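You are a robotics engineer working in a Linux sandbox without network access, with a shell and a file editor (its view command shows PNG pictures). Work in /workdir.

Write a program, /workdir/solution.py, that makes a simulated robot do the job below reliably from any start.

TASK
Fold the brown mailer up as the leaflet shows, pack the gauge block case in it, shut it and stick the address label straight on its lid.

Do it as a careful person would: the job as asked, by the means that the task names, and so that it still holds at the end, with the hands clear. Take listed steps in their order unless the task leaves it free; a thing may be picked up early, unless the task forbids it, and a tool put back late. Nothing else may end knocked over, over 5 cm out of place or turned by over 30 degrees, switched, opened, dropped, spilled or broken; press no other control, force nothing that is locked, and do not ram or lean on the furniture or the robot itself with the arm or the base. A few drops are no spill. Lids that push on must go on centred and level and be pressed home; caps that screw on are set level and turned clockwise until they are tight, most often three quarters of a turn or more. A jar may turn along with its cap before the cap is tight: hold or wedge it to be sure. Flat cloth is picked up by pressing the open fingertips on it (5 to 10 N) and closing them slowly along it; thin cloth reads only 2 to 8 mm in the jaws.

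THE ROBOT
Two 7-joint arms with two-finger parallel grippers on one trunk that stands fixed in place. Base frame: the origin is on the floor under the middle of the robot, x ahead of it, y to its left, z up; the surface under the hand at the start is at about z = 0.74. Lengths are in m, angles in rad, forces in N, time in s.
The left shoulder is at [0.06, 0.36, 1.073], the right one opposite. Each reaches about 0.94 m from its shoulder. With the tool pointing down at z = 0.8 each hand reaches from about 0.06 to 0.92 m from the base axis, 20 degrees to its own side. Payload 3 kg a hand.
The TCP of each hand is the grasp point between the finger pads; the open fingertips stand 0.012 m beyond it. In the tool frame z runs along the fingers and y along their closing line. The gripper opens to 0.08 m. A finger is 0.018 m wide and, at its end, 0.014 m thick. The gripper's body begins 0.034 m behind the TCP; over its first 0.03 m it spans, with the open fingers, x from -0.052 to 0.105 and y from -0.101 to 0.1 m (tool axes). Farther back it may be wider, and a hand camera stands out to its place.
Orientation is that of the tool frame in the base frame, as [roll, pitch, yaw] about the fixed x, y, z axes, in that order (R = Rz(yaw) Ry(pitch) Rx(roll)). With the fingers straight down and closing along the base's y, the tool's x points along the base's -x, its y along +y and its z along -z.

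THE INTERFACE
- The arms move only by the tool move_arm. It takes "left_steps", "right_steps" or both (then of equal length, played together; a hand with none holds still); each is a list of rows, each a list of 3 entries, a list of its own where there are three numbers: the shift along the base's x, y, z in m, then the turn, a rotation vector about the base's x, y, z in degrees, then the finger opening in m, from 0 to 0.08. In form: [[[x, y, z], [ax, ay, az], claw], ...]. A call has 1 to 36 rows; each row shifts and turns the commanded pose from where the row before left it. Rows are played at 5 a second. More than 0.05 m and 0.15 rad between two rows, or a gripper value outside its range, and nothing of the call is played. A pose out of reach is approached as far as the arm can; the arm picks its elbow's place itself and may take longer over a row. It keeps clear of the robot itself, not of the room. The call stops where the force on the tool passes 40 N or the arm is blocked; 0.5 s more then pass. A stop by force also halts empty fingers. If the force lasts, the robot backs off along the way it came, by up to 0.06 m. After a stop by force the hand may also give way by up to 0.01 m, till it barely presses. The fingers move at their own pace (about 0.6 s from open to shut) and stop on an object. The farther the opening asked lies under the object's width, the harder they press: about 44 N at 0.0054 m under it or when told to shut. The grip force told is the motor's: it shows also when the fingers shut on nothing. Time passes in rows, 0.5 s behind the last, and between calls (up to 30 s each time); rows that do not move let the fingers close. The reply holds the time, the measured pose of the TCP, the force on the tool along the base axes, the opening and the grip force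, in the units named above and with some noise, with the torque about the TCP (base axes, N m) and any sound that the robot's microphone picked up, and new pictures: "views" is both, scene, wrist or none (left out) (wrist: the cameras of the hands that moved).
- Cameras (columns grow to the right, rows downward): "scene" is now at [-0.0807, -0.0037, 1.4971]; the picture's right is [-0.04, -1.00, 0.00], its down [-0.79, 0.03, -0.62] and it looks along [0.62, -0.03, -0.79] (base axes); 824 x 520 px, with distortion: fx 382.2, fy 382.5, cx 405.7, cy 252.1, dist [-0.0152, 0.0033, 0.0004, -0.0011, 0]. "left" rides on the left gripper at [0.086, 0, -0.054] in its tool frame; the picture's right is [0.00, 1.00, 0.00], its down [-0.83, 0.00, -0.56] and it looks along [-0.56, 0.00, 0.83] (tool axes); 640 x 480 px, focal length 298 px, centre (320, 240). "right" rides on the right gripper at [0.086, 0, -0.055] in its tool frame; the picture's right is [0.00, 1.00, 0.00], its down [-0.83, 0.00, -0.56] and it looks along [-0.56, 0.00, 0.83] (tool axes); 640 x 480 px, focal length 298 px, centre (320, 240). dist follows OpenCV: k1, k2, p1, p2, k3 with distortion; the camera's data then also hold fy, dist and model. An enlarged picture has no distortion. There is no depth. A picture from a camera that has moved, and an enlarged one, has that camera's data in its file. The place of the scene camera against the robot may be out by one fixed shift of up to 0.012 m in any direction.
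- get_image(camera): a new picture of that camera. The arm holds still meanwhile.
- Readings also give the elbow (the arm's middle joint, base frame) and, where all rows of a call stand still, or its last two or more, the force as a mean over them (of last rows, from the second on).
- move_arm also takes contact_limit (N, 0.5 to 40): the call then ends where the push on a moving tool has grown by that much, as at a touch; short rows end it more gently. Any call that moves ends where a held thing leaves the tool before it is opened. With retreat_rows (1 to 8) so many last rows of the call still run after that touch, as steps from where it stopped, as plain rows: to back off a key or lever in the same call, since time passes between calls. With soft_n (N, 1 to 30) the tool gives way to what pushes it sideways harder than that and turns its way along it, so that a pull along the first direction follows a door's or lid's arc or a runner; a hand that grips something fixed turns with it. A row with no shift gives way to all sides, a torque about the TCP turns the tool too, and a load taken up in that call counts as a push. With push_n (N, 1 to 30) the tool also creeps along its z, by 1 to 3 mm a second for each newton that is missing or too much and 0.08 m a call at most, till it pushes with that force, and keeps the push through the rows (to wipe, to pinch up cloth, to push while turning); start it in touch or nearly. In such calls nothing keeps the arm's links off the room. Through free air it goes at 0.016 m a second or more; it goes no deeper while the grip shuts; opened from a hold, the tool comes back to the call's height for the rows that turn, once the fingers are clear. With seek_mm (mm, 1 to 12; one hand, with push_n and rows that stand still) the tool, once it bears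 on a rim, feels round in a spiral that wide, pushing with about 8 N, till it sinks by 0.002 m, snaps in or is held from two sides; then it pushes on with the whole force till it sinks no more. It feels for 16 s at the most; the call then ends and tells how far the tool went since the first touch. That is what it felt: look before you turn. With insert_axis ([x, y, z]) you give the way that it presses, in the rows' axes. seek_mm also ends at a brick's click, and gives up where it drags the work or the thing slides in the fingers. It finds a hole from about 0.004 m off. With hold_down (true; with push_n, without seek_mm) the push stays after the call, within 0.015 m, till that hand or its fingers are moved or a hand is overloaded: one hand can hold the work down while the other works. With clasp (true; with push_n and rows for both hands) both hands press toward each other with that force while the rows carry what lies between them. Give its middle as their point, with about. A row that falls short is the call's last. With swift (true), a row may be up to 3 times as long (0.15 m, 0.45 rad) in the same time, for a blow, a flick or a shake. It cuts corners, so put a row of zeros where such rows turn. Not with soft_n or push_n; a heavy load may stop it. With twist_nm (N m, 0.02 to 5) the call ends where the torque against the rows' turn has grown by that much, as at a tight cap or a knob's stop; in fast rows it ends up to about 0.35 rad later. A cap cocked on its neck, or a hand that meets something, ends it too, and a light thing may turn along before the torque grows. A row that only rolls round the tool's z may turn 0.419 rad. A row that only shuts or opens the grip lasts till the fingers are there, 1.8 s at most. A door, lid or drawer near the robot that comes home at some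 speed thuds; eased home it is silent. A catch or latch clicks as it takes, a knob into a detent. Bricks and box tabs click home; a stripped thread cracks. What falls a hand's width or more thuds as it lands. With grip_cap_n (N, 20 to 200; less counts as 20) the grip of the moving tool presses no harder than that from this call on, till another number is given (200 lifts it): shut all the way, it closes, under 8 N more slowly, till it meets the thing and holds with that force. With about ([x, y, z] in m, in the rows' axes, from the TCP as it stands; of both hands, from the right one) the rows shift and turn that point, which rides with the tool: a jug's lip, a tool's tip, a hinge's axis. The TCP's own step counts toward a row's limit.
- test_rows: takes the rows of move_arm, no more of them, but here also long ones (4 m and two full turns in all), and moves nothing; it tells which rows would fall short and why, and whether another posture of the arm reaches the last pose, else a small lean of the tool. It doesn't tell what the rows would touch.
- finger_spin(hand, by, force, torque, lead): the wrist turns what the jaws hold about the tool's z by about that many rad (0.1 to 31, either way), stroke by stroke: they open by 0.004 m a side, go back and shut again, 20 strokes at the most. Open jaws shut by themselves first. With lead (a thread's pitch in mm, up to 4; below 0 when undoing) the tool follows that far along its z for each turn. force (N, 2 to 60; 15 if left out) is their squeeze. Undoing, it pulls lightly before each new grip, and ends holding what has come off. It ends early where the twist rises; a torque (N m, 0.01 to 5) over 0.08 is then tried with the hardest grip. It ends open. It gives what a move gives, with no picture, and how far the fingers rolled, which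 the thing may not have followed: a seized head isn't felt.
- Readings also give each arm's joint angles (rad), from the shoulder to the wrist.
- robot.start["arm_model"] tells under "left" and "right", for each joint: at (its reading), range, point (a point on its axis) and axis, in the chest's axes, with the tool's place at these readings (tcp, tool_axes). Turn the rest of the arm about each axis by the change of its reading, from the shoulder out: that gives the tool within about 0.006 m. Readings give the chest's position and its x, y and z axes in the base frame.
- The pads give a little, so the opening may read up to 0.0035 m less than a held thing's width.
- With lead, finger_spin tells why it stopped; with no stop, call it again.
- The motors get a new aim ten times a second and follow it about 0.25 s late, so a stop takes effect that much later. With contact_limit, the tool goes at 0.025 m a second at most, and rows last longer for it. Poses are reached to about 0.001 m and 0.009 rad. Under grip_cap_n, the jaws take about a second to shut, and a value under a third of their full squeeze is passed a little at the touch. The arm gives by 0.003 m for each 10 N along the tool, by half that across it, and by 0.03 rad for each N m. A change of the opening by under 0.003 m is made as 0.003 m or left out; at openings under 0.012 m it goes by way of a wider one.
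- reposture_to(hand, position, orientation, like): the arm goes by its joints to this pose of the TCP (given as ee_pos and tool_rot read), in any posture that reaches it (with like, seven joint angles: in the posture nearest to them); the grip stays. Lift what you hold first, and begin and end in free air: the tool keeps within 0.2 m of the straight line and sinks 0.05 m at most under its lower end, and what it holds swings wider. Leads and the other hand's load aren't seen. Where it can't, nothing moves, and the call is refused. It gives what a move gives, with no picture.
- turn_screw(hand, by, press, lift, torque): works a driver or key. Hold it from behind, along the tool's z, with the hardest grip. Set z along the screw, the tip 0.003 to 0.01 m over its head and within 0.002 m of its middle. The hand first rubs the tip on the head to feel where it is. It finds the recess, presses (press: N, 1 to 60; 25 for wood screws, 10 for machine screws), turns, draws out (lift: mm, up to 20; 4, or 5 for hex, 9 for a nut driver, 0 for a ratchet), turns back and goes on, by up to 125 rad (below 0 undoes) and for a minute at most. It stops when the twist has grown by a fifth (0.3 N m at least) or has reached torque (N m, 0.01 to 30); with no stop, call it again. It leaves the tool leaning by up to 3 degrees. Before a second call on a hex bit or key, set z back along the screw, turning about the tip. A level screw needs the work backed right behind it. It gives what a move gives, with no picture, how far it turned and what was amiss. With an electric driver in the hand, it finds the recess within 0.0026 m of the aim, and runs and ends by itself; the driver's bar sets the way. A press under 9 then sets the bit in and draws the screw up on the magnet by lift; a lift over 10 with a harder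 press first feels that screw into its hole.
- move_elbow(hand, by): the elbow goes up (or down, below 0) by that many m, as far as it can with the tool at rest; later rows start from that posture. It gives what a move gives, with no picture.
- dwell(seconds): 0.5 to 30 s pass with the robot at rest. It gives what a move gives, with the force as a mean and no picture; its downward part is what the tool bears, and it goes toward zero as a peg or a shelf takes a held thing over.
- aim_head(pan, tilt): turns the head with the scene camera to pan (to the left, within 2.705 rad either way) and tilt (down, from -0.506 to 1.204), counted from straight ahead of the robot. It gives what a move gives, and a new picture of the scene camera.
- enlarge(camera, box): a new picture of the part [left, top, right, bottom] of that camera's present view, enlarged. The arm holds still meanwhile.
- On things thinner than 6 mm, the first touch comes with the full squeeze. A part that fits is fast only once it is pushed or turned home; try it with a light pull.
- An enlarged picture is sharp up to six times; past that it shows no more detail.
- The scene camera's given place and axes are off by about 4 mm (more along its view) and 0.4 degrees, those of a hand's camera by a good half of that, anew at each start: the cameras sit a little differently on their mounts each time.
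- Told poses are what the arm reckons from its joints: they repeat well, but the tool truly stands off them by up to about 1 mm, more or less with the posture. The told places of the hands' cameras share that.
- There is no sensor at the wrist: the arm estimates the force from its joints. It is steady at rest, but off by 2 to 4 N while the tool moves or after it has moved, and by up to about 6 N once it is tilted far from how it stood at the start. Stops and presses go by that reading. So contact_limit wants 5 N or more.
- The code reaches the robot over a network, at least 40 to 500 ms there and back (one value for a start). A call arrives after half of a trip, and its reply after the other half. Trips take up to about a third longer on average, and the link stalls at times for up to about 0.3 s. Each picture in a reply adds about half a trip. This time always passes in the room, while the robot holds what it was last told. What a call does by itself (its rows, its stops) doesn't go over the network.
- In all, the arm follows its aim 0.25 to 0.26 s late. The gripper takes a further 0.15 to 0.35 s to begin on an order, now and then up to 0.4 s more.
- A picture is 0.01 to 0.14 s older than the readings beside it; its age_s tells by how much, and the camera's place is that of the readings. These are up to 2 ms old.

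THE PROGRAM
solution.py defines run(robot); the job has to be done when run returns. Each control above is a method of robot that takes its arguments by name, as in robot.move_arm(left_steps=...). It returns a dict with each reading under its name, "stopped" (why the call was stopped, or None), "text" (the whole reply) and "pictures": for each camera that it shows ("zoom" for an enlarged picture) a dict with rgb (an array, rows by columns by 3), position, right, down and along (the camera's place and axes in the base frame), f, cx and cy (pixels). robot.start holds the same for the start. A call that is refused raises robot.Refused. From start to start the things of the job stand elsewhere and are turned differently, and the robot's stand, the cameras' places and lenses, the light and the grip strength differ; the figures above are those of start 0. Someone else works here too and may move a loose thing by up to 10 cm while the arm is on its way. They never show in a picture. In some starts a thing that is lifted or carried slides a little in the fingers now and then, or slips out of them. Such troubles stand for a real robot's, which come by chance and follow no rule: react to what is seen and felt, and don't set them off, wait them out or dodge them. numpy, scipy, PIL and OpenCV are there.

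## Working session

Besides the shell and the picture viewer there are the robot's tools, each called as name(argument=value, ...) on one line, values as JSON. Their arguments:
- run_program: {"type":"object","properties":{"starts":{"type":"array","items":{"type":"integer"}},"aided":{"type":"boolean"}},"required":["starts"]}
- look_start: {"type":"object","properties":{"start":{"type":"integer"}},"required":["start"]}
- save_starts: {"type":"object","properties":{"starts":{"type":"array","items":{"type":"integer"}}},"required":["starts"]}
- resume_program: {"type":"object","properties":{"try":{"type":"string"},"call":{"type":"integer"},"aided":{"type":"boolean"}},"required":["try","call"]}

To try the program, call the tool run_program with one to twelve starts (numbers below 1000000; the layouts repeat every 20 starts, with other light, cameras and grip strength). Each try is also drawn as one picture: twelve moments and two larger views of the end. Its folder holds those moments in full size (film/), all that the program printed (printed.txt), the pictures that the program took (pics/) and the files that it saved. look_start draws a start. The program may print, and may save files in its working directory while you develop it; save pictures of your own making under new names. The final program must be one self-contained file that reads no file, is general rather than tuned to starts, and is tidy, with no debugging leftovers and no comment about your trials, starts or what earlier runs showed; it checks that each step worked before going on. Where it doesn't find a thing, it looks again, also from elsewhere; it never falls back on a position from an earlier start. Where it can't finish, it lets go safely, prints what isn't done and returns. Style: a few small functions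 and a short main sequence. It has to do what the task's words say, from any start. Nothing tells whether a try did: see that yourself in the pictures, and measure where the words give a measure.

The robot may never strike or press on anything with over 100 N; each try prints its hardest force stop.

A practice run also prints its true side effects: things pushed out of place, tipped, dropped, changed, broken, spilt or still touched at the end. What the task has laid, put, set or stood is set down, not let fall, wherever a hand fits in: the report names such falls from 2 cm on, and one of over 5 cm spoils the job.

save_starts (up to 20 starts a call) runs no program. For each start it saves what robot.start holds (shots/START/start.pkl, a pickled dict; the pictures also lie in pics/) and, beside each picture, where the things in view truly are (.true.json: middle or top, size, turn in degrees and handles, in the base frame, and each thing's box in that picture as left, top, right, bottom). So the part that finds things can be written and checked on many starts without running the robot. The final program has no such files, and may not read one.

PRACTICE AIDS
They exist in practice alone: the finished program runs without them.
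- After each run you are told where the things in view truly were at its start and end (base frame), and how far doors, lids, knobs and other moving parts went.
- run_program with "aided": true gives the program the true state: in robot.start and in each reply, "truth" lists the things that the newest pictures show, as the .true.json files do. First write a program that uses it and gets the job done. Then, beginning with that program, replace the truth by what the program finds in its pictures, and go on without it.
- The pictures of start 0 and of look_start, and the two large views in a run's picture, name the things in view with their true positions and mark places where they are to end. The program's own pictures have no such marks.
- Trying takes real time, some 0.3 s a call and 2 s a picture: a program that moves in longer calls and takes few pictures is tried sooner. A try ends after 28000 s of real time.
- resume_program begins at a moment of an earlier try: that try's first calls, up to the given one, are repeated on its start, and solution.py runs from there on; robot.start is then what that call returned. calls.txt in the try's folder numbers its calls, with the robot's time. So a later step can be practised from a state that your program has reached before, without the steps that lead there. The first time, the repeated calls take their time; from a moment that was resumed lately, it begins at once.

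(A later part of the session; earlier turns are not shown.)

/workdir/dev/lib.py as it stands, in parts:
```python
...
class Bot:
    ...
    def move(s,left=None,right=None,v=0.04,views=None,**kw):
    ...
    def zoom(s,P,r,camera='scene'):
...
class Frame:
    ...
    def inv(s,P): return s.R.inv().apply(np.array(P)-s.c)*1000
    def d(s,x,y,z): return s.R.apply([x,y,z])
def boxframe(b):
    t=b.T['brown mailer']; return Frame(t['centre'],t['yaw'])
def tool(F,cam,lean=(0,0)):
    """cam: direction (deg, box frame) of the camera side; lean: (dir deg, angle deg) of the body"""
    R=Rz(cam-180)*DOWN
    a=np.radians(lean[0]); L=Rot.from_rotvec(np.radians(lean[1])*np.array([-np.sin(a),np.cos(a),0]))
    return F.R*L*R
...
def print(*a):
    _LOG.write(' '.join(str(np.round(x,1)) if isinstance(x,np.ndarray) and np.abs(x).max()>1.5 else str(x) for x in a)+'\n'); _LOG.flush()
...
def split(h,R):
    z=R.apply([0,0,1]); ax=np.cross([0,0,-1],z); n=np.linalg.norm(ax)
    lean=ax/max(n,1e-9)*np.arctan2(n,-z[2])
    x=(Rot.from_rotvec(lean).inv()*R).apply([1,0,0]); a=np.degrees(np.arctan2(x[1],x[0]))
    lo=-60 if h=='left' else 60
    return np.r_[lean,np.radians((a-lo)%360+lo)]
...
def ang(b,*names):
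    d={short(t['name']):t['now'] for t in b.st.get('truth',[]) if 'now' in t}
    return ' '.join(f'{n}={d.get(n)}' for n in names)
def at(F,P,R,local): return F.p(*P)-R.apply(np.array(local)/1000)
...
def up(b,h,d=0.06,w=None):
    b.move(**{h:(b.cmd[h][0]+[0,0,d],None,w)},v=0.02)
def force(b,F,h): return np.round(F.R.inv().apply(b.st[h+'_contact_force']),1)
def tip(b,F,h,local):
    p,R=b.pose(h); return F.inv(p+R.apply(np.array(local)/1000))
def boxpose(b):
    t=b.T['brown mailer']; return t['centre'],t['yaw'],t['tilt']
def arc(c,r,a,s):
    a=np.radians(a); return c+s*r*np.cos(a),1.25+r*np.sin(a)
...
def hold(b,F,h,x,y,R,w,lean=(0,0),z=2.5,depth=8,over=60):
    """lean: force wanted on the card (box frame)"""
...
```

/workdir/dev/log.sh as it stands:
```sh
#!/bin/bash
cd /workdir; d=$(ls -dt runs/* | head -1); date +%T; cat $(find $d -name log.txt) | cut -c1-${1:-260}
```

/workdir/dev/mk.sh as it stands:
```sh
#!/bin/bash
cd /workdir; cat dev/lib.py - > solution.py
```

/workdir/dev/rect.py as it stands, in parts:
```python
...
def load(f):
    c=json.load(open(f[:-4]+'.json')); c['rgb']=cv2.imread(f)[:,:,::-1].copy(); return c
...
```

run_program(starts=[0], aided=true)

```text
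start 0: the program ran to its end; ended at 54 s after 29 calls; force stops 0; side effects: mailer is still touched; picture: runs/021_start0/film.png
truly, at the start (base frame, m): brown mailer middle [0.465, -0.039, 0.741], turned -104.0 degrees; gauge block case middle [0.558, -0.265, 0.752], turned -106.0 degrees; brown mailer inside top [0.469, -0.04, 0.743], turned -104.0 degrees; address label middle [0.559, 0.198, 0.815], turned -59.0 degrees; label feeder middle [0.596, 0.221, 0.777], turned -59.0 degrees; brown mailer left inner wall middle [0.506, 0.124, 0.741], turned to 0.0 degrees (shut 90.0, open 0.0); brown mailer right wall top middle [0.43, -0.176, 0.741], turned to 0.0 degrees (shut 90.0, open 0.0); brown mailer right inner wall middle [0.424, -0.202, 0.741], turned to 0.0 degrees (shut 90.0, open 0.0); brown mailer right back ear middle [0.512, -0.162, 0.741], turned to 0.0 degrees (shut 90.0, open 0.0); brown mailer left wall top middle [0.499, 0.097, 0.741], turned to 0.0 degrees (shut 90.0, open 0.0); brown mailer right outer wall middle [0.437, -0.149, 0.741], turned to -0.0 degrees (shut 90.0, open 0.0); brown mailer left outer wall middle [0.492, 0.07, 0.741], turned to -0.0 degrees (shut 90.0, open 0.0); small round plug gauge middle [0.48, -0.407, 0.786], turned -90.0 degrees; brown mailer right lid wing middle [0.591, -0.169, 0.741], turned to 0.0 degrees (shut 90.0, open 0.0); brown mailer left back ear middle [0.564, 0.046, 0.741], turned to 0.0 degrees (shut 90.0, open 0.0); brown mailer right front ear middle [0.365, -0.125, 0.741], turned to -0.0 degrees (shut 90.0, open 0.0)
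truly, at the end (base frame, m): brown mailer middle [0.464, -0.039, 0.741], turned -104.0 degrees; gauge block case middle [0.558, -0.265, 0.752], turned -106.0 degrees; brown mailer inside top [0.468, -0.04, 0.743], turned -104.0 degrees; address label middle [0.559, 0.198, 0.815], turned -59.0 degrees; brown mailer back wall middle [0.539, -0.058, 0.741], turned to 0.0 degrees (shut 90.0, open 0.0); brown mailer front wall middle [0.39, -0.02, 0.742], turned to -0.0 degrees (shut 90.0, open 0.0); brown mailer right outer wall middle [0.437, -0.149, 0.741], turned to 0.0 degrees (shut 90.0, open 0.0); brown mailer right back ear middle [0.511, -0.162, 0.742], turned to 0.0 degrees (shut 90.0, open 0.0); brown mailer lid middle [0.612, -0.077, 0.742], turned to -0.0 degrees (shut 90.0, open 0.0); brown mailer left outer wall middle [0.492, 0.07, 0.742], turned to 0.0 degrees (shut 90.0, open 0.0); brown mailer left back ear middle [0.564, 0.046, 0.742], turned to 0.0 degrees (shut 90.0, open 0.0); brown mailer right wall top middle [0.43, -0.176, 0.742], turned to -0.0 degrees (shut 90.0, open 0.0); brown mailer left front ear middle [0.418, 0.084, 0.742], turned to -0.0 degrees (shut 90.0, open 0.0); brown mailer right front ear middle [0.365, -0.125, 0.742], turned to 0.0 degrees (shut 90.0, open 0.0); brown mailer right lid wing middle [0.59, -0.169, 0.741], turned to 0.0 degrees (shut 90.0, open 0.0); brown mailer left wall top middle [0.499, 0.097, 0.742], turned to -0.0 degrees (shut 90.0, open 0.0)
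truly, parts that move: brown mailer left inner wall turns from 90 (shut) to 0 (open) degrees: 0 at the start, 0 to 0 on the way, 0 at the end; brown mailer right wall top turns from 90 (shut) to 0 (open) degrees: 0 at the start, 0 to 0 on the way, -0 at the end; brown mailer right inner wall turns from 90 (shut) to 0 (open) degrees: 0 at the start, 0 to 0 on the way, 0 at the end; brown mailer right back ear turns from 90 (shut) to 0 (open) degrees: 0 at the start, 0 to 0 on the way, 0 at the end; brown mailer left wall top turns from 90 (shut) to 0 (open) degrees: 0 at the start, 0 to 0 on the way, -0 at the end; brown mailer right outer wall turns from 90 (shut) to 0 (open) degrees: -0 at the start, -0 to -0 on the way, 0 at the end; brown mailer left outer wall turns from 90 (shut) to 0 (open) degrees: -0 at the start, -0 to -0 on the way, 0 at the end; brown mailer right lid wing turns from 90 (shut) to 0 (open) degrees: 0 at the start, 0 to 0 on the way, 0 at the end
```

```bash
cd /workdir; dev/log.sh 130
```

```text
13:31:33
OFF right [0.0074 0.0015 0.0111] 0.6 []
hold [-3.4  0.3  0.2] [ 4.9 -4.5 17.5] [-2.7  4.9 21.9]
OFF left [0.0014 0.0112 0.1236] 4.2 ['left hand out of reach, approached as far as the arm can: row 16 (row 16: the arm would meet
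OFF left [0.0016 0.0123 0.1231] 4.2 []
OFF left [0.     0.0125 0.1232] 4.2 []
-103 -0.0 [ -58.1 -106.   124.2] slip 123.6 [-0.6 -1.2  1.4] ([0.465, -0.039, 0.741], -104.0, 0)
OFF left [-0.0067  0.0142  0.1232] 4.2 []
-96 -0.0 [ -58.1 -106.   124.2] slip 123.6 [-0.7 -1.2  1.5] ([0.465, -0.039, 0.741], -104.0, 0)
OFF left [-0.0072  0.0144  0.1213] 4.2 []
4 -0.0 [ -58.2 -106.3  125.4] slip 124.8 [-0.7 -0.9  1.6] ([0.465, -0.039, 0.741], -104.0, 0)
OFF left [-0.0075  0.0145  0.1183] 4.2 []
8 -0.0 [ -58.2 -106.3  125.4] slip 124.8 [-0.9 -0.6  1.5] ([0.465, -0.039, 0.741], -104.0, 0)
OFF left [-0.008   0.0145  0.1153] 4.2 []
12 -0.0 [ -58.1 -106.3  125.4] slip 124.8 [-0.7 -0.7  1.7] ([0.465, -0.039, 0.741], -104.0, 0)
OFF left [-0.0074  0.0143  0.115 ] 4.2 []
OFF left [-0.008   0.0143  0.1153] 4.2 []
free -0.0 [ -57.9 -117.3  116.3] slip 115.7 [-1.   0.2  3.1] ([0.465, -0.039, 0.741], -104.0, 0)
OFF left [-0.0076  0.0143  0.1153] 4.2 []
-103 -0.0 [ -58.  -113.8  116.3] slip 115.7 [-0.2  0.7  1.3] ([0.465, -0.039, 0.741], -104.0, 0)
OFF left [-0.0077  0.0139  0.1152] 4.2 []
-96 -0.0 [ -57.6 -106.9  116.2] slip 115.6 [-0.1 -0.3  0.6] ([0.465, -0.039, 0.741], -104.0, 0)
OFF left [-0.0079  0.0139  0.115 ] 4.2 []
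4 -0.0 [ -57.6 -106.9  119.1] slip 118.5 [-0.2 -0.   0.3] ([0.465, -0.039, 0.741], -104.0, 0)
OFF left [-0.0076  0.0139  0.1148] 4.2 []
8 -0.0 [ -57.6 -106.3  121.9] slip 121.3 [ 0.5  0.8 -0.3] ([0.465, -0.039, 0.741], -104.0, 0)
OFF left [-0.0076  0.0141  0.1137] 4.2 []
12 -0.0 [ -57.8 -105.8  123.8] slip 123.2 [ 0.7  0.9 -0.1] ([0.465, -0.039, 0.741], -104.0, 0)
OFF left [-0.0074  0.0136  0.1135] 4.2 []
OFF left [-0.0079  0.0137  0.1138] 4.2 []
free -0.0 [ -57.3 -117.   114.8] slip 114.2 [0.2 0.5 1.5] ([0.465, -0.039, 0.741], -104.0, 0)
OFF left [-0.0084  0.0144  0.1135] 4.2 []
-103 -0.0 [ -57.9 -114.6  114.5] slip 113.9 [ 0.7 -1.2  1.3] ([0.465, -0.039, 0.741], -104.0, 0)
OFF left [-0.008   0.014   0.1142] 4.2 []
-96 -0.0 [ -57.6 -107.2  115.2] slip 114.6 [-2.  0.  1.] ([0.465, -0.039, 0.741], -104.0, 0)
OFF left [-0.0079  0.0142  0.1137] 4.2 []
4 -0.0 [ -57.9 -107.   117.8] slip 117.2 [-1.3  0.2  0. ] ([0.465, -0.039, 0.741], -104.0, 0)
OFF left [-0.0073  0.0141  0.114 ] 4.2 []
8 -0.0 [ -57.9 -106.   121.1] slip 120.5 [-1.3 -0.  -0.7] ([0.465, -0.039, 0.741], -104.0, 0)
OFF left [-0.0082  0.0142  0.112 ] 4.2 []
12 -0.0 [ -57.8 -106.4  122.1] slip 121.5 [-1.   0.  -0.5] ([0.464, -0.039, 0.741], -104.0, 0)
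OFF left [-0.0078  0.0137  0.1119] 4.2 []
OFF left [-0.008   0.0139  0.1116] 4.2 []
free -0.0 [ -57.5 -117.2  112.6] slip 112.0 [-0.3  0.4  1.4] ([0.464, -0.039, 0.741], -104.0, 0)
```

```bash
cd /workdir; dev/mk.sh <<'E'
import re
def run(robot):
    b=Bot(robot)
    def probe(tag,RL,RR,off,d,start=0.18):
        pl=np.array([0.5,0.05,1.0]); d=np.array(d,float); pr=pl+np.array(off)/1000+d*start
        b.move(right=(np.array([0.45,-0.3,1.1]),RR),v=0.05); b.move(left=(pl,RL,0.0),v=0.05); b.move(right=(pr,RR,0.0),v=0.05)
        t=robot.test_rows(right_steps=[[list(-d*0.007),[0,0,0],0.0]]*36)['text']
        m=re.search(r'\(row (\d+): ([^;]*)',t)
        print(tag,off,'ok' if not m else (round(start*1000-7*int(m[1])),m[2]))
    F=Frame((0,0),0)
    V=lambda c,l=(0,0):tool(F,c,l)
    for cl,cr in ((90,270),(180,180),(0,180),(270,270),(90,180)):
        for dz in (0,40,100,160):
            probe(f'vert {cl} {cr}',V(cl),V(cr),(0,0,dz),(0,-1,0),0.25)
    for dz in (0,40,70,100,150):
        probe('horiz',V(90),V(90,(270,80)),(0,0,dz),(0,-1,0),0.15)
    for l in (10,20,30):
        probe(f'lean {l} 0',V(90,(90,l)),V(270),(0,0,0),(0,-1,0))
        probe(f'lean {l} {l}',V(90,(90,l)),V(270,(270,l)),(0,0,0),(0,-1,0))
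E
```

```text
(no output)
```

run_program(starts=[0], aided=true)

```text
start 0: the program ran to its end; ended at 195 s after 126 calls; force stops 0; side effects: none; picture: runs/022_start0/film.png
truly, at the start (base frame, m): brown mailer middle [0.465, -0.039, 0.741], turned -104.0 degrees; gauge block case middle [0.558, -0.265, 0.752], turned -106.0 degrees; brown mailer inside top [0.469, -0.04, 0.743], turned -104.0 degrees; address label middle [0.559, 0.198, 0.815], turned -59.0 degrees; label feeder middle [0.596, 0.221, 0.777], turned -59.0 degrees; brown mailer left inner wall middle [0.506, 0.124, 0.741], turned to 0.0 degrees (shut 90.0, open 0.0); brown mailer right wall top middle [0.43, -0.176, 0.741], turned to 0.0 degrees (shut 90.0, open 0.0); brown mailer right inner wall middle [0.424, -0.202, 0.741], turned to 0.0 degrees (shut 90.0, open 0.0); brown mailer right back ear middle [0.512, -0.162, 0.741], turned to 0.0 degrees (shut 90.0, open 0.0); brown mailer left wall top middle [0.499, 0.097, 0.741], turned to 0.0 degrees (shut 90.0, open 0.0); brown mailer right outer wall middle [0.437, -0.149, 0.741], turned to -0.0 degrees (shut 90.0, open 0.0); brown mailer left outer wall middle [0.492, 0.07, 0.741], turned to -0.0 degrees (shut 90.0, open 0.0); small round plug gauge middle [0.48, -0.407, 0.786], turned -90.0 degrees; brown mailer right lid wing middle [0.591, -0.169, 0.741], turned to 0.0 degrees (shut 90.0, open 0.0); brown mailer left back ear middle [0.564, 0.046, 0.741], turned to 0.0 degrees (shut 90.0, open 0.0); brown mailer right front ear middle [0.365, -0.125, 0.741], turned to -0.0 degrees (shut 90.0, open 0.0)
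truly, at the end (base frame, m): brown mailer middle [0.465, -0.039, 0.741], turned -104.0 degrees; gauge block case middle [0.558, -0.265, 0.752], turned -106.0 degrees; brown mailer inside top [0.469, -0.04, 0.743], turned -104.0 degrees; address label middle [0.559, 0.198, 0.815], turned -59.0 degrees; brown mailer left outer wall middle [0.492, 0.07, 0.741], turned to -0.0 degrees (shut 90.0, open 0.0); brown mailer right back ear middle [0.512, -0.162, 0.741], turned to 0.0 degrees (shut 90.0, open 0.0); brown mailer left wall top middle [0.499, 0.097, 0.741], turned to 0.0 degrees (shut 90.0, open 0.0); brown mailer left back ear middle [0.564, 0.046, 0.741], turned to 0.0 degrees (shut 90.0, open 0.0); brown mailer right outer wall middle [0.437, -0.149, 0.741], turned to -0.0 degrees (shut 90.0, open 0.0); brown mailer left inner wall middle [0.506, 0.124, 0.741], turned to 0.0 degrees (shut 90.0, open 0.0); brown mailer back wall middle [0.54, -0.058, 0.741], turned to -0.0 degrees (shut 90.0, open 0.0); brown mailer right wall top middle [0.43, -0.176, 0.741], turned to 0.0 degrees (shut 90.0, open 0.0); brown mailer left front ear middle [0.418, 0.083, 0.741], turned to -0.0 degrees (shut 90.0, open 0.0); brown mailer right lid wing middle [0.591, -0.169, 0.741], turned to 0.0 degrees (shut 90.0, open 0.0); brown mailer right inner wall middle [0.424, -0.202, 0.741], turned to 0.0 degrees (shut 90.0, open 0.0); brown mailer lid middle [0.613, -0.077, 0.741], turned to -0.0 degrees (shut 90.0, open 0.0)
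truly, parts that move: brown mailer left inner wall turns from 90 (shut) to 0 (open) degrees: 0 at the start, 0 to 0 on the way, 0 at the end; brown mailer right wall top turns from 90 (shut) to 0 (open) degrees: 0 at the start, 0 to 0 on the way, 0 at the end; brown mailer right inner wall turns from 90 (shut) to 0 (open) degrees: 0 at the start, 0 to 0 on the way, 0 at the end; brown mailer right back ear turns from 90 (shut) to 0 (open) degrees: 0 at the start, 0 to 0 on the way, 0 at the end; brown mailer left wall top turns from 90 (shut) to 0 (open) degrees: 0 at the start, 0 to 0 on the way, 0 at the end; brown mailer right outer wall turns from 90 (shut) to 0 (open) degrees: -0 at the start, -0 to -0 on the way, -0 at the end; brown mailer left outer wall turns from 90 (shut) to 0 (open) degrees: -0 at the start, -0 to -0 on the way, -0 at the end; brown mailer right lid wing turns from 90 (shut) to 0 (open) degrees: 0 at the start, 0 to 0 on the way, 0 at the end
```

```bash
cd /workdir; dev/log.sh 130
```

```text
13:34:59
vert 90 270 (0, 0, 0) (89, 'the arm would meet the other arm')
vert 90 270 (0, 0, 40) (82, 'the arm would meet the other arm')
vert 90 270 (0, 0, 100) (96, 'the arm would meet the other arm')
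vert 90 270 (0, 0, 160) (89, 'the arm would meet the other arm')
vert 180 180 (0, 0, 0) (89, 'the arm would meet the other arm')
vert 180 180 (0, 0, 40) (145, 'the arm would meet the other arm')
vert 180 180 (0, 0, 100) (145, 'the arm would meet the other arm')
vert 180 180 (0, 0, 160) (145, 'the arm would meet the other arm')
vert 0 180 (0, 0, 0) (82, 'the arm would meet the other arm')
vert 0 180 (0, 0, 40) (138, 'the arm would meet the other arm')
vert 0 180 (0, 0, 100) (145, 'the arm would meet the other arm')
vert 0 180 (0, 0, 160) (145, 'the arm would meet the other arm')
vert 270 270 (0, 0, 0) (124, 'the arm would meet the other arm')
vert 270 270 (0, 0, 40) (124, 'the arm would meet the other arm')
vert 270 270 (0, 0, 100) (145, 'the arm would meet the other arm')
vert 270 270 (0, 0, 160) (145, 'the arm would meet the other arm')
vert 90 180 (0, 0, 0) (89, 'the arm would meet the other arm')
vert 90 180 (0, 0, 40) (145, 'the arm would meet the other arm')
vert 90 180 (0, 0, 100) (145, 'the arm would meet the other arm')
vert 90 180 (0, 0, 160) (145, 'the arm would meet the other arm')
horiz (0, 0, 0) (-88, 'the arm would meet the other arm')
horiz (0, 0, 40) (-4, 'the arm would meet the other arm')
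horiz (0, 0, 70) (10, 'the arm would meet the other arm')
horiz (0, 0, 100) (10, 'the arm would meet the other arm')
horiz (0, 0, 150) (59, 'the arm would meet the other arm')
lean 10 0 (0, 0, 0) (61, 'the arm would meet the other arm')
lean 10 10 (0, 0, 0) (33, 'the arm would meet the other arm')
lean 20 0 (0, 0, 0) (33, 'the arm would meet the other arm')
lean 20 20 (0, 0, 0) (-30, 'the arm would meet the other arm')
lean 30 0 (0, 0, 0) (5, 'the arm would meet the other arm')
lean 30 30 (0, 0, 0) ok
```

```bash
cd /workdir; cat > dev/arm.py <<'E'
import numpy as np,pickle
from scipy.spatial.transform import Rotation as Rot
AM=pickle.load(open('/workdir/shots/0/start.pkl','rb'))['arm_model']; CH=np.array([0,0,1.073])
def fk(h,q):
    m=AM[h]; M=np.eye(3); t=np.zeros(3); P=[];A=[]
    for i in range(7):
        p=M@m['point'][i]+t; a=M@m['axis'][i]; a/=np.linalg.norm(a); P.append(p+CH); A.append(a)
        R=Rot.from_rotvec(a*(q[i]-m['at'][i])).as_matrix(); M=R@M; t=R@(t-p)+p
    return M@m['tcp']+t+CH,M@np.array(m['tool_axes']).T,np.array(P),np.array(A)
def jac(h,q):
    p,M,P,A=fk(h,q); return np.r_[np.cross(A,p-P).T,A.T]
if __name__=='__main__':
    np.set_printoptions(precision=3,suppress=True,linewidth=150)
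    for h,q in(('left',[-0.012, 0.944, 0.775, 1.841, -0.476, 1.014, -2.292]),('right',[0.452, 0.382, 0.293, 2.573, -0.489, 0.229, 1.342])):
        p,M,P,A=fk(h,q); print(p);print(M);print(np.c_[P,A])
E
python3 dev/arm.py; python3 - <<'E'
import cv2
a=cv2.imread('/workdir/runs/016_start0/film/11_64s.png') if 0 else None
import glob
f=sorted(glob.glob('/workdir/runs/016_start0/film/*.png'))[-1]; im=cv2.imread(f); print(im.shape); cv2.imwrite('/workdir/dev/m.png',im)
E
```

```text
[ 0.457 -0.028  0.758]
[[ 0.899 -0.139 -0.415]
 [-0.127 -0.99   0.057]
 [-0.419  0.001 -0.908]]
[[ 0.06   0.36   1.073  0.     0.    -1.   ]
 [ 0.06   0.36   1.073 -0.012  1.     0.   ]
 [ 0.316  0.363  1.258 -0.81  -0.01  -0.587]
 [ 0.351  0.306  1.211  0.402  0.719 -0.567]
 [ 0.5    0.033  0.97  -0.196  0.672  0.714]
 [ 0.5    0.033  0.97   0.767  0.559 -0.315]
 [ 0.499 -0.033  0.849  0.415 -0.057  0.908]]
[ 0.345 -0.04   0.772]
[[-0.99   0.138 -0.002]
 [ 0.138  0.99  -0.   ]
 [ 0.002 -0.001 -1.   ]]
[[ 0.06  -0.36   1.073  0.     0.     1.   ]
 [ 0.06  -0.36   1.073 -0.437  0.9    0.   ]
 [ 0.166 -0.309  1.366  0.335  0.163  0.928]
 [ 0.221 -0.255  1.337 -0.659  0.744  0.108]
 [ 0.314 -0.122  0.979  0.08   0.212 -0.974]
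 [ 0.314 -0.122  0.979 -0.933  0.359  0.002]
 [ 0.345 -0.039  0.872 -0.002 -0.    -1.   ]]
(400, 640, 3)
```

View /workdir/dev/m.png

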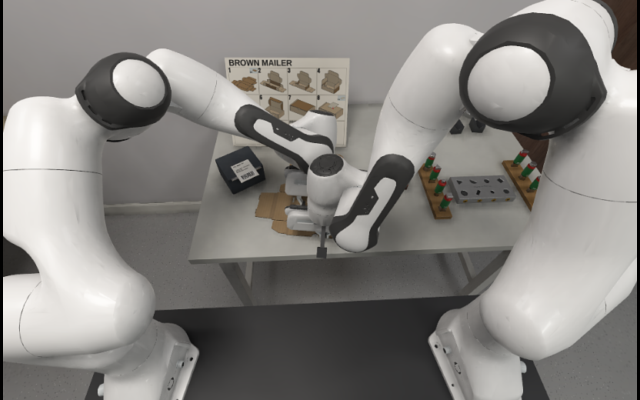

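```bash
cd /workdir; dev/mk.sh <<'E'
def run(robot):
    b=Bot(robot); F=boxframe(b)
    b.move(left=((0.40,0.35,1.05),))
    H,Pu='right','left'
    hold(b,F,H,35,0,tool(F,0,(0,27)),0.06,(0,-8),depth=11)
    mv=lambda way,**k:b.move(**{Pu:way},**k)
    for mode in ('outer','pad'):
        R=tool(F,180,(180,0.01)) if mode=='outer' else tool(F,180,(270,3)); s=np.sign((F.R.inv()*R).apply([0,1,0])[1]); X=-30
        T,w=((0,13.8*s,12),0.0) if mode=='outer' else ((0,-40*s,12),0.08)
        P=lambda y,z,lean=0:(at(F,(X,y,z),R,T),R,w)
        z0=0.6 if mode=='outer' else 1.3
        mv([P(-106,60),P(-106,4)]); mv(P(-106,z0+.4),v=0.0007)
        b.zoom(F.p(-30,-70,20),0.08,Pu)
        def lg(t):
            p=tip(b,F,Pu,T); a=float(ang(b,'FW')[3:]); print(t,a,p,'slip %.1f'%(p[2]-z0-49*np.sin(np.radians(a))),force(b,F,Pu),boxpose(b)); return a
        for top in (16,36):
            for y in (-103,-96):
                mv(P(y,z0+.4),v=0.002); lg(y)
            for a in list(range(4,top+1,4))+list(range(top-8,-1,-8)):
                mv([P(*np.add(arc(-52.5,43.5,a,-1),(0,z0-.8)))],v=0.002)
                if lg(a)<1 and a>8: break
            mv([P(-106,max(4,tip(b,F,Pu,T)[2]))],v=0.002);mv(P(-106,z0+.4),v=0.002); lg('free')
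E
```

```text
(no output)
```

run_program(starts=[0], aided=true)

```text
start 0: the program ran to its end; ended at 111 s after 66 calls; force stops 3, the hardest at 41 N; side effects: mailer front is still touched; picture: runs/023_start0/film.png
truly, at the start (base frame, m): brown mailer middle [0.465, -0.039, 0.741], turned -104.0 degrees; gauge block case middle [0.558, -0.265, 0.752], turned -106.0 degrees; brown mailer inside top [0.469, -0.04, 0.743], turned -104.0 degrees; address label middle [0.559, 0.198, 0.815], turned -59.0 degrees; label feeder middle [0.596, 0.221, 0.777], turned -59.0 degrees; brown mailer left inner wall middle [0.506, 0.124, 0.741], turned to 0.0 degrees (shut 90.0, open 0.0); brown mailer right wall top middle [0.43, -0.176, 0.741], turned to 0.0 degrees (shut 90.0, open 0.0); brown mailer right inner wall middle [0.424, -0.202, 0.741], turned to 0.0 degrees (shut 90.0, open 0.0); brown mailer right back ear middle [0.512, -0.162, 0.741], turned to 0.0 degrees (shut 90.0, open 0.0); brown mailer left wall top middle [0.499, 0.097, 0.741], turned to 0.0 degrees (shut 90.0, open 0.0); brown mailer right outer wall middle [0.437, -0.149, 0.741], turned to -0.0 degrees (shut 90.0, open 0.0); brown mailer left outer wall middle [0.492, 0.07, 0.741], turned to -0.0 degrees (shut 90.0, open 0.0); small round plug gauge middle [0.48, -0.407, 0.786], turned -90.0 degrees; brown mailer right lid wing middle [0.591, -0.169, 0.741], turned to 0.0 degrees (shut 90.0, open 0.0); brown mailer left back ear middle [0.564, 0.046, 0.741], turned to 0.0 degrees (shut 90.0, open 0.0); brown mailer right front ear middle [0.365, -0.125, 0.741], turned to -0.0 degrees (shut 90.0, open 0.0)
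truly, at the end (base frame, m): brown mailer middle [0.478, -0.045, 0.742], turned -108.0 degrees; gauge block case middle [0.558, -0.266, 0.752], turned -106.0 degrees; brown mailer inside top [0.482, -0.046, 0.743], turned -108.0 degrees; address label middle [0.559, 0.198, 0.815], turned -59.0 degrees; brown mailer front wall middle [0.405, -0.021, 0.744], turned to 6.3 degrees (shut 90.0, open 0.0); brown mailer left front ear middle [0.44, 0.081, 0.744], turned to 0.1 degrees (shut 90.0, open 0.0); brown mailer right outer wall middle [0.443, -0.153, 0.742], turned to 1.0 degrees (shut 90.0, open 0.0); brown mailer right front ear middle [0.373, -0.124, 0.744], turned to 0.0 degrees (shut 90.0, open 0.0); brown mailer back wall middle [0.552, -0.069, 0.742], turned to -0.0 degrees (shut 90.0, open 0.0); brown mailer right wall top middle [0.435, -0.179, 0.742], turned to -0.0 degrees (shut 90.0, open 0.0); brown mailer left outer wall middle [0.513, 0.062, 0.742], turned to 0.2 degrees (shut 90.0, open 0.0); brown mailer right inner wall middle [0.426, -0.205, 0.743], turned to -0.0 degrees (shut 90.0, open 0.0); brown mailer left wall top middle [0.522, 0.089, 0.742], turned to -0.0 degrees (shut 90.0, open 0.0); brown mailer left inner wall middle [0.53, 0.115, 0.742], turned to -0.0 degrees (shut 90.0, open 0.0); brown mailer left back ear middle [0.584, 0.034, 0.742], turned to 0.0 degrees (shut 90.0, open 0.0); brown mailer lid middle [0.623, -0.092, 0.742], turned to 0.0 degrees (shut 90.0, open 0.0)
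truly, parts that move: brown mailer left inner wall turns from 90 (shut) to 0 (open) degrees: 0 at the start, 0 to 0 on the way, -0 at the end; brown mailer right wall top turns from 90 (shut) to 0 (open) degrees: 0 at the start, 0 to 0 on the way, -0 at the end; brown mailer right inner wall turns from 90 (shut) to 0 (open) degrees: 0 at the start, 0 to 0 on the way, -0 at the end; brown mailer right back ear turns from 90 (shut) to 0 (open) degrees: 0 at the start, 0 to 0 on the way, 0 at the end; brown mailer left wall top turns from 90 (shut) to 0 (open) degrees: 0 at the start, 0 to 0 on the way, -0 at the end; brown mailer right outer wall turns from 90 (shut) to 0 (open) degrees: -0 at the start, -0 to 1 on the way, 1 at the end; brown mailer left outer wall turns from 90 (shut) to 0 (open) degrees: -0 at the start, -0 to 0.3 on the way, 0.2 at the end; brown mailer right lid wing turns from 90 (shut) to 0 (open) degrees: 0 at the start, 0 to 0 on the way, 0 at the end
```

```bash
cd /workdir; dev/log.sh 110
```

```text
13:38:40
hold [-1.2  1.6  0.8] [ 0.8 -1.4 17.9] [ 1.   5.5 27.6]
-103 0.0 [ -30.1 -101.9    0.8] slip 0.2 [-0.9 -0.1  1.3] ([0.465, -0.039, 0.741], -104.0, 0)
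-96 0.0 [-30.4 -99.9   0.5] slip -0.1 [ -2.2 -13.4   3.7] ([0.465, -0.039, 0.741], -104.0, 0)
4 0.9 [-30.3 -99.8   1.2] slip -0.2 [ -1.2 -10.6   0.1] ([0.465, -0.039, 0.741], -104.0, 0)
8 3.7 [-30.4 -99.7   3.7] slip -0.1 [ -3.2 -10.3  -1.1] ([0.465, -0.04, 0.741], -105.0, 0)
12 7.1 [-30.6 -98.9   6.4] slip -0.3 [ -1.3 -11.7  -1.7] ([0.465, -0.04, 0.741], -105.0, 0)
16 10.6 [-30.7 -98.3   9.4] slip -0.3 [ -1.4 -11.9  -2.5] ([0.465, -0.04, 0.741], -105.0, 0)
8 4.7 [-30.7 -99.3   4.4] slip -0.2 [-2.2 -9.5 -0.1] ([0.465, -0.04, 0.741], -105.0, 0)
0 0.0 [-30.8 -99.5   0.5] slip -0.1 [ -4.5 -12.1   6. ] ([0.465, -0.04, 0.741], -105.0, 0)
free 0.7 [ -30.3 -104.6    0.4] slip -0.8 [-0.5  2.7  1.6] ([0.465, -0.04, 0.741], -105.0, 0)
-103 0.7 [ -30.1 -101.3    0.7] slip -0.5 [-0.8  0.7  0.8] ([0.465, -0.04, 0.741], -105.0, 0)
-96 0.3 [-30.2 -99.6   0.4] slip -0.4 [ -1.9 -11.7   4.1] ([0.465, -0.04, 0.741], -105.0, 0)
4 0.8 [-30.2 -99.5   0.9] slip -0.4 [ -0.5 -10.5  -0.3] ([0.465, -0.04, 0.741], -105.0, 0)
8 4.4 [-30.3 -99.3   4. ] slip -0.3 [ -0.5 -10.4  -1.4] ([0.465, -0.04, 0.741], -105.0, 0)
12 7.4 [-30.2 -97.8   6.6] slip -0.3 [-0.1 -8.2 -3.1] ([0.465, -0.04, 0.741], -105.0, 0)
16 11.1 [-30.4 -97.2   9.5] slip -0.5 [-0.8 -7.9 -2.5] ([0.465, -0.04, 0.741], -105.0, 0)
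20 14.5 [-30.4 -96.7  12.4] slip -0.5 [-0.6 -8.6 -3.4] ([0.465, -0.04, 0.741], -105.0, 0)
24 17.7 [-30.4 -95.4  14.9] slip -0.6 [-0.6 -9.6 -2.1] ([0.466, -0.04, 0.741], -105.0, 0)
28 20.9 [-30.5 -94.6  17.6] slip -0.5 [ -1.3 -10.7  -1.6] ([0.466, -0.04, 0.741], -105.0, 0)
32 24.4 [-30.8 -93.8  20.7] slip -0.2 [ -2.4 -14.1   0.6] ([0.466, -0.04, 0.741], -105.0, 0)
36 29.5 [-30.9 -92.   24.6] slip -0.1 [ -2.2 -15.3   1.8] ([0.466, -0.04, 0.741], -105.0, 0)
28 22.5 [-30.9 -94.3  19.2] slip -0.2 [ -3.3 -14.    3.7] ([0.466, -0.04, 0.741], -105.0, 0)
20 16.5 [-30.9 -95.9  14.5] slip -0.0 [ -3.5 -12.4   4.9] ([0.466, -0.04, 0.741], -105.0, 0)
12 8.7 [-30.8 -97.4   8.2] slip 0.2 [ -3.2 -11.3   3.9] ([0.466, -0.04, 0.741], -105.0, 0)
4 2.0 [-30.7 -98.5   2.6] slip 0.3 [ -3.8 -12.3   4.9] ([0.466, -0.04, 0.741], -105.0, 0)
free 8.1 [ -30.2 -104.2    0.6] slip -6.9 [-1.  -0.2  1.3] ([0.466, -0.04, 0.741], -105.0, 0)
STOPPED stopped in row 2 (right hand): the force on the tool passed its limit at 40 N (the reading
-103 5.5 [ -29.4 -114.9    0.9] slip -5.1 [ 0.2 -6.5  8. ] ([0.479, -0.045, 0.741], -108.0, 0)
OFF left [-0.0183  0.0037 -0.0016] 1.2 []
-96 5.5 [ -29.4 -114.9    0.9] slip -5.1 [ 0.1 -6.6  7.9] ([0.479, -0.045, 0.741], -108.0, 0)
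OFF left [-0.0184  0.0037 -0.0047] 1.2 []
4 5.5 [ -29.4 -114.9    0.9] slip -5.1 [ 0.3 -6.7  8.1] ([0.479, -0.045, 0.741], -108.0, 0)
OFF left [-0.0187  0.0038 -0.0077] 1.2 []
8 5.5 [ -29.4 -114.9    0.9] slip -5.1 [ 0.4 -6.5  8.1] ([0.479, -0.045, 0.741], -108.0, 0)
OFF left [-0.0192  0.0039 -0.0107] 1.2 []
12 5.5 [ -29.4 -114.9    0.9] slip -5.1 [ 0.1 -6.5  7.8] ([0.479, -0.045, 0.741], -108.0, 0)
OFF left [-0.0199  0.0041 -0.0136] 1.2 []
16 5.5 [ -29.4 -114.9    0.9] slip -5.1 [ 0.1 -6.4  7.8] ([0.479, -0.045, 0.741], -108.0, 0)
OFF left [-0.0186  0.0038 -0.0078] 1.3 []
8 5.5 [ -29.4 -114.8    0.9] slip -5.1 [-3.7 -6.9 22.8] ([0.479, -0.045, 0.741], -108.0, 0)
STOPPED stopped in row 4 (left hand): the force on the tool passed its limit at 40 N (the readings
0 5.6 [ -29.7 -114.6    1.1] slip -5.0 [-0.5 -0.8  3.3] ([0.479, -0.045, 0.741], -108.0, 0)
free 5.6 [ -30.  -106.2    1.5] slip -4.6 [-0.6 -1.1  0.8] ([0.479, -0.045, 0.741], -108.0, 0)
-103 5.6 [ -30.  -106.1    1.6] slip -4.5 [-0.7 -1.1  0.9] ([0.479, -0.045, 0.741], -108.0, 0)
-96 5.6 [ -30.  -106.1    1.6] slip -4.5 [-0.4 -1.3  0.9] ([0.479, -0.045, 0.741], -108.0, 0)
4 5.6 [ -30.2 -105.2    4.5] slip -1.6 [-0.6 -0.5  0.1] ([0.479, -0.045, 0.741], -108.0, 0)
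8 5.6 [ -30.1 -105.1    5.5] slip -0.6 [-0.5 -0.4  0.1] ([0.479, -0.045, 0.741], -108.0, 0)
12 5.6 [ -30.1 -105.1    5.3] slip -0.8 [-0.7 -0.3  0.2] ([0.479, -0.045, 0.741], -108.0, 0)
OFF left [-0.0104  0.0027 -0.0085] 0.2 []
16 5.6 [ -30.1 -105.1    5.4] slip -0.7 [-0.6 -0.4  0.3] ([0.479, -0.045, 0.741], -108.0, 0)
OFF left [-0.0113  0.0029 -0.0114] 0.2 []
20 5.6 [ -30.1 -105.1    5.4] slip -0.7 [-0.5 -0.3  0.1] ([0.479, -0.045, 0.741], -108.0, 0)
OFF left [-0.0124  0.0032 -0.0142] 0.2 []
24 5.6 [ -30.1 -105.1    5.4] slip -0.7 [-0.8 -0.3  0.1] ([0.479, -0.045, 0.741], -108.0, 0)
OFF left [-0.0137  0.0035 -0.0169] 0.2 []
28 5.6 [ -30.1 -105.1    5.4] slip -0.7 [-0.7 -0.3  0.2] ([0.479, -0.045, 0.741], -108.0, 0)
OFF left [-0.0152  0.0039 -0.0196] 0.2 []
32 5.6 [ -30.1 -105.1    5.4] slip -0.7 [-0.7 -0.3  0. ] ([0.479, -0.045, 0.741], -108.0, 0)
OFF left [-0.0168  0.0043 -0.0221] 0.2 []
36 5.6 [ -30.1 -105.1    5.4] slip -0.7 [-0.7 -0.5 -0.1] ([0.479, -0.045, 0.741], -108.0, 0)
OFF left [-0.0168  0.0037 -0.0212] 0.3 []
28 5.6 [ -29.6 -108.2    1.1] slip -4.9 [-0.9  2.3  3.1] ([0.479, -0.045, 0.741], -108.0, 0)
OFF left [-0.0146  0.0034 -0.0163] 0.9 []
20 5.6 [ -29.8 -108.6    0.9] slip -5.1 [-1.4  7.1 14.6] ([0.479, -0.045, 0.741], -108.0, 0)
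OFF left [-0.0129  0.003  -0.0108] 1.2 []
12 5.6 [ -29.8 -108.6    0.8] slip -5.2 [-4.7  5.9 29.1] ([0.479, -0.045, 0.741], -108.0, 0)
STOPPED stopped in row 4 (left hand): the force on the tool passed its limit at 41 N (the readings
4 6.2 [ -29.4 -109.2    1.4] slip -5.2 [-0.6  0.8  2.5] ([0.478, -0.046, 0.742], -108.0, 0)
free 6.3 [ -30.6 -105.     1.3] slip -5.4 [0.1 0.1 1.4] ([0.478, -0.045, 0.742], -108.0, 0)
```

```bash
cd /workdir; cat >> dev/lib.py <<'E'
def face(F,R,d,w=0.0):
    """tool-local point of the fingertip's outer edge that leads along box direction d"""
    s=np.sign((F.R.inv()*R).apply([0,1,0])[:2]@np.array(d)); return (0,s*(13.8+w*500),12)
def A(b,n):
    v=ang(b,n).split('=')[1]; return np.nan if v=='None' else float(v)
def front(b):
    F=boxframe(b); H,Pu='right','left'
    b.move(left=((0.40,0.35,1.05),))
    hold(b,F,H,20,50,tool(F,0,(0,27)),0.08,(0,-8),depth=10)
    mv=lambda way,**k:b.move(**{Pu:way},**k)
    R=tool(F,180); T=face(F,R,(0,1)); X=-28; z0=0.6
    P=lambda y,z:(at(F,(X,y,z),R,T),R,0.0)
    lg=lambda t:print(t,A(b,'FW'),tip(b,F,Pu,T),force(b,F,Pu),force(b,F,H),boxpose(b))
    mv([P(-106,60),P(-106,4)]); mv(P(-106,z0+.4),v=0.0007)
    b.zoom(F.p(-30,-70,20),0.12,Pu)
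    mv(P(-96,z0+.4),v=0.002); lg('in')
    for k in (0,24):
        mv([P(*np.add(arc(-52.5,43.5,a,-1),(0,z0-.8))) for a in range(k+4,k+25,4)]); lg(k+24)
    mv([P(-93,30),P(-102,22),P(-102,12)],v=0.005); lg('rest')
    mv([P(-94,14),P(-88,20),P(-82,25),P(-76,29),P(-68,32),P(-60,34),P(-55,34)],v=0.005); lg('up')
    mv([P(-75,34)],v=0.005); lg('rest')
    up(b,H,0.1); b.move(right=((0.40,-0.35,1.05),))
    return boxframe(b)
def tilted(F,R0,p0,piv,deg):
    Q=Rot.from_rotvec(np.radians(deg)*F.d(-1,0,0)); c=F.p(*piv); return c+Q.apply(p0-c),Q*R0
E
dev/mk.sh <<'E'
def run(robot):
    b=Bot(robot); F=front(b); h='left'; R=tool(F,180)
    b.move(left=[(F.p(-28,-95,80),R,0.05),(F.p(-35,-58,80),),(F.p(-35,-58,35),)],v=0.02)
    b.zoom(F.p(0,-40,20),0.12,h)
    p0=F.p(-35,-52.5,35)
    b.move(left=[(p0,R,0.03),(p0,R,0.0),(p0,R,0.0),(p0,R,0.0),(p0,R,0.0)])
    lg=lambda t:print(t,A(b,'FW'),force(b,F,h),np.round(F.R.inv().apply(b.st[h+'_moment']),2),b.st[h+'_gripper_width'],boxpose(b))
    lg('grip')
    for top in (5,10,15,20):
        b.move(left=[tilted(F,R,p0,(0,-52.5,1.4),a) for a in np.linspace(0,top,4)[1:]]); lg(top)
        b.move(left=[tilted(F,R,p0,(0,-52.5,1.4),a) for a in np.linspace(top,top-15,4)[1:]]); lg(top-15)
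        b.move(left=[(None,None,0.025)]*4); lg('open')
        b.move(left=[(p0,R,0.025),(p0,R,0.0),(p0,R,0.0),(p0,R,0.0),(p0,R,0.0)]); lg('grip')
    b.zoom(F.p(0,-40,20),0.12,h)
E
```

```text
(no output)
```

run_program(starts=[0], aided=true)

```text
start 0: the program ran to its end; ended at 73 s after 36 calls; force stops 1, the hardest at 40 N; side effects: none; picture: runs/024_start0/film.png
truly, at the start (base frame, m): brown mailer middle [0.465, -0.039, 0.741], turned -104.0 degrees; gauge block case middle [0.558, -0.265, 0.752], turned -106.0 degrees; brown mailer inside top [0.469, -0.04, 0.743], turned -104.0 degrees; address label middle [0.559, 0.198, 0.815], turned -59.0 degrees; label feeder middle [0.596, 0.221, 0.777], turned -59.0 degrees; brown mailer left inner wall middle [0.506, 0.124, 0.741], turned to 0.0 degrees (shut 90.0, open 0.0); brown mailer right wall top middle [0.43, -0.176, 0.741], turned to 0.0 degrees (shut 90.0, open 0.0); brown mailer right inner wall middle [0.424, -0.202, 0.741], turned to 0.0 degrees (shut 90.0, open 0.0); brown mailer right back ear middle [0.512, -0.162, 0.741], turned to 0.0 degrees (shut 90.0, open 0.0); brown mailer left wall top middle [0.499, 0.097, 0.741], turned to 0.0 degrees (shut 90.0, open 0.0); brown mailer right outer wall middle [0.437, -0.149, 0.741], turned to -0.0 degrees (shut 90.0, open 0.0); brown mailer left outer wall middle [0.492, 0.07, 0.741], turned to -0.0 degrees (shut 90.0, open 0.0); small round plug gauge middle [0.48, -0.407, 0.786], turned -90.0 degrees; brown mailer right lid wing middle [0.591, -0.169, 0.741], turned to 0.0 degrees (shut 90.0, open 0.0); brown mailer left back ear middle [0.564, 0.046, 0.741], turned to 0.0 degrees (shut 90.0, open 0.0);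 brown mailer right front ear middle [0.365, -0.125, 0.741], turned to -0.0 degrees (shut 90.0, open 0.0)
truly, at the end (base frame, m): brown mailer middle [0.469, -0.041, 0.741], turned -105.0 degrees; gauge block case middle [0.558, -0.265, 0.752], turned -106.0 degrees; brown mailer inside top [0.473, -0.042, 0.743], turned -105.0 degrees; address label middle [0.559, 0.198, 0.815], turned -59.0 degrees; brown mailer front wall middle [0.395, -0.021, 0.742], turned to 0.0 degrees (shut 90.0, open 0.0); brown mailer left front ear middle [0.425, 0.083, 0.742], turned to 0.1 degrees (shut 90.0, open 0.0); brown mailer left outer wall middle [0.499, 0.068, 0.742], turned to 0.0 degrees (shut 90.0, open 0.0); brown mailer left wall top middle [0.506, 0.095, 0.742], turned to -0.0 degrees (shut 90.0, open 0.0); brown mailer back wall middle [0.544, -0.061, 0.741], turned to -0.0 degrees (shut 90.0, open 0.0); brown mailer right front ear middle [0.368, -0.125, 0.742], turned to 0.0 degrees (shut 90.0, open 0.0); brown mailer left inner wall middle [0.514, 0.121, 0.742], turned to -0.0 degrees (shut 90.0, open 0.0); brown mailer left back ear middle [0.571, 0.043, 0.742], turned to 0.0 degrees (shut 90.0, open 0.0); brown mailer right outer wall middle [0.44, -0.15, 0.742], turned to 0.0 degrees (shut 90.0, open 0.0); brown mailer right wall top middle [0.432, -0.177, 0.742], turned to -0.0 degrees (shut 90.0, open 0.0); brown mailer right back ear middle [0.514, -0.165, 0.742], turned to 0.1 degrees (shut 90.0, open 0.0); brown mailer right inner wall middle [0.425, -0.203, 0.742], turned to -0.0 degrees (shut 90.0, open 0.0)
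truly, parts that move: brown mailer left inner wall turns from 90 (shut) to 0 (open) degrees: 0 at the start, 0 to 0 on the way, -0 at the end; brown mailer right wall top turns from 90 (shut) to 0 (open) degrees: 0 at the start, 0 to 0 on the way, -0 at the end; brown mailer right inner wall turns from 90 (shut) to 0 (open) degrees: 0 at the start, 0 to 0 on the way, -0 at the end; brown mailer right back ear turns from 90 (shut) to 0 (open) degrees: 0 at the start, 0 to 0.1 on the way, 0.1 at the end; brown mailer left wall top turns from 90 (shut) to 0 (open) degrees: 0 at the start, 0 to 0 on the way, -0 at the end; brown mailer right outer wall turns from 90 (shut) to 0 (open) degrees: -0 at the start, -0 to -0 on the way, 0 at the end; brown mailer left outer wall turns from 90 (shut) to 0 (open) degrees: -0 at the start, -0 to -0 on the way, 0 at the end; brown mailer right lid wing turns from 90 (shut) to 0 (open) degrees: 0 at the start, 0 to 0 on the way, 0 at the end
```

```bash
cd /workdir; dev/log.sh 150
```

```text
13:41:29
hold [-1.9  1.7  0.4] [ 0.6 -1.7 13.7] [ 0.2  5.1 22.5]
STOPPED stopped in row 4 (left hand): the force on the tool passed its limit at 40 N (the readings
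in 0.0 [ -27.7 -101.9    0.5] [-0.5  1.1  0.6] [0.3 1.1 5.5] ([0.469, -0.041, 0.741], -105.0, 0)
24 0.0 [-28.  -92.3  18.5] [-1.1  0.7 -0.3] [-1.9  1.5  1.8] ([0.469, -0.041, 0.741], -105.0, 0)
48 0.0 [-28.3 -82.   33.6] [-0.9 -0.2  0.8] [-1.2  1.5  2. ] ([0.469, -0.041, 0.741], -105.0, 0)
rest 0.0 [ -27.5 -102.    11.9] [-0.4  1.1  2.7] [-1.3  1.7  2.4] ([0.469, -0.041, 0.741], -105.0, 0)
up 0.0 [-27.3 -61.1  33.1] [-1.1  0.7  0.2] [-1.9  1.9  1.5] ([0.469, -0.041, 0.741], -105.0, 0)
rest 0.0 [-28.2 -82.1  33.6] [-1.2  1.1  1.9] [-1.4  2.1  1.7] ([0.469, -0.041, 0.741], -105.0, 0)
grip 0.0 [-1.  -1.   0.7] [ 0.06 -0.17  0.08] 0.0 ([0.469, -0.041, 0.741], -105.0, 0)
5 0.0 [-1.1 -0.4  0.6] [ 0.02 -0.1  -0.01] 0.0 ([0.469, -0.041, 0.741], -105.0, 0)
-10 0.0 [-2.1  1.3  0.4] [-0.22 -0.18 -0.07] 0.0 ([0.469, -0.041, 0.741], -105.0, 0)
open 0.0 [-1.8  0.6  0.7] [-0.17 -0.18 -0.06] 0.0248 ([0.469, -0.041, 0.741], -105.0, 0)
grip 0.0 [0.1 0.8 1.2] [-0.1   0.03 -0.08] 0.0 ([0.469, -0.041, 0.741], -105.0, 0)
10 0.0 [ 0.9 -0.9  1. ] [0.1  0.11 0.06] 0.0 ([0.469, -0.041, 0.741], -105.0, 0)
-5 0.0 [-1.5  0.1  0.3] [-0.03 -0.23 -0.09] 0.0 ([0.469, -0.041, 0.741], -105.0, 0)
open 0.0 [-1.1  0.   0.7] [-0.08 -0.24 -0.04] 0.0248 ([0.469, -0.041, 0.741], -105.0, 0)
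grip 0.0 [-0.7 -0.8  1.7] [-0.02 -0.03 -0.08] 0.0 ([0.469, -0.041, 0.741], -105.0, 0)
15 0.0 [-1.8  0.6  0.1] [-0.08 -0.13  0.  ] 0.0 ([0.469, -0.041, 0.741], -105.0, 0)
0 0.0 [-1.   0.2  0.3] [-0.11 -0.06 -0.01] 0.0 ([0.469, -0.041, 0.741], -105.0, 0)
open 0.0 [-1.7 -0.7  0.4] [-0.07 -0.1   0.01] 0.0248 ([0.469, -0.041, 0.741], -105.0, 0)
grip 0.0 [-1.8 -0.4  0.5] [-0.08 -0.12  0.  ] 0.0 ([0.469, -0.041, 0.741], -105.0, 0)
20 0.0 [-1.3  0.6  1.5] [-0.03  0.03 -0.08] 0.0 ([0.469, -0.041, 0.741], -105.0, 0)
5 0.0 [-1.1  0.4 -0.1] [-0.1  -0.03  0.  ] 0.0 ([0.469, -0.041, 0.741], -105.0, 0)
open 0.0 [-0.7  0.6  0.5] [-0.13 -0.02 -0.05] 0.0248 ([0.469, -0.041, 0.741], -105.0, 0)
grip 0.0 [-0.9  0.9  0.4] [-0.14 -0.03 -0.07] 0.0 ([0.469, -0.041, 0.741], -105.0, 0)
```

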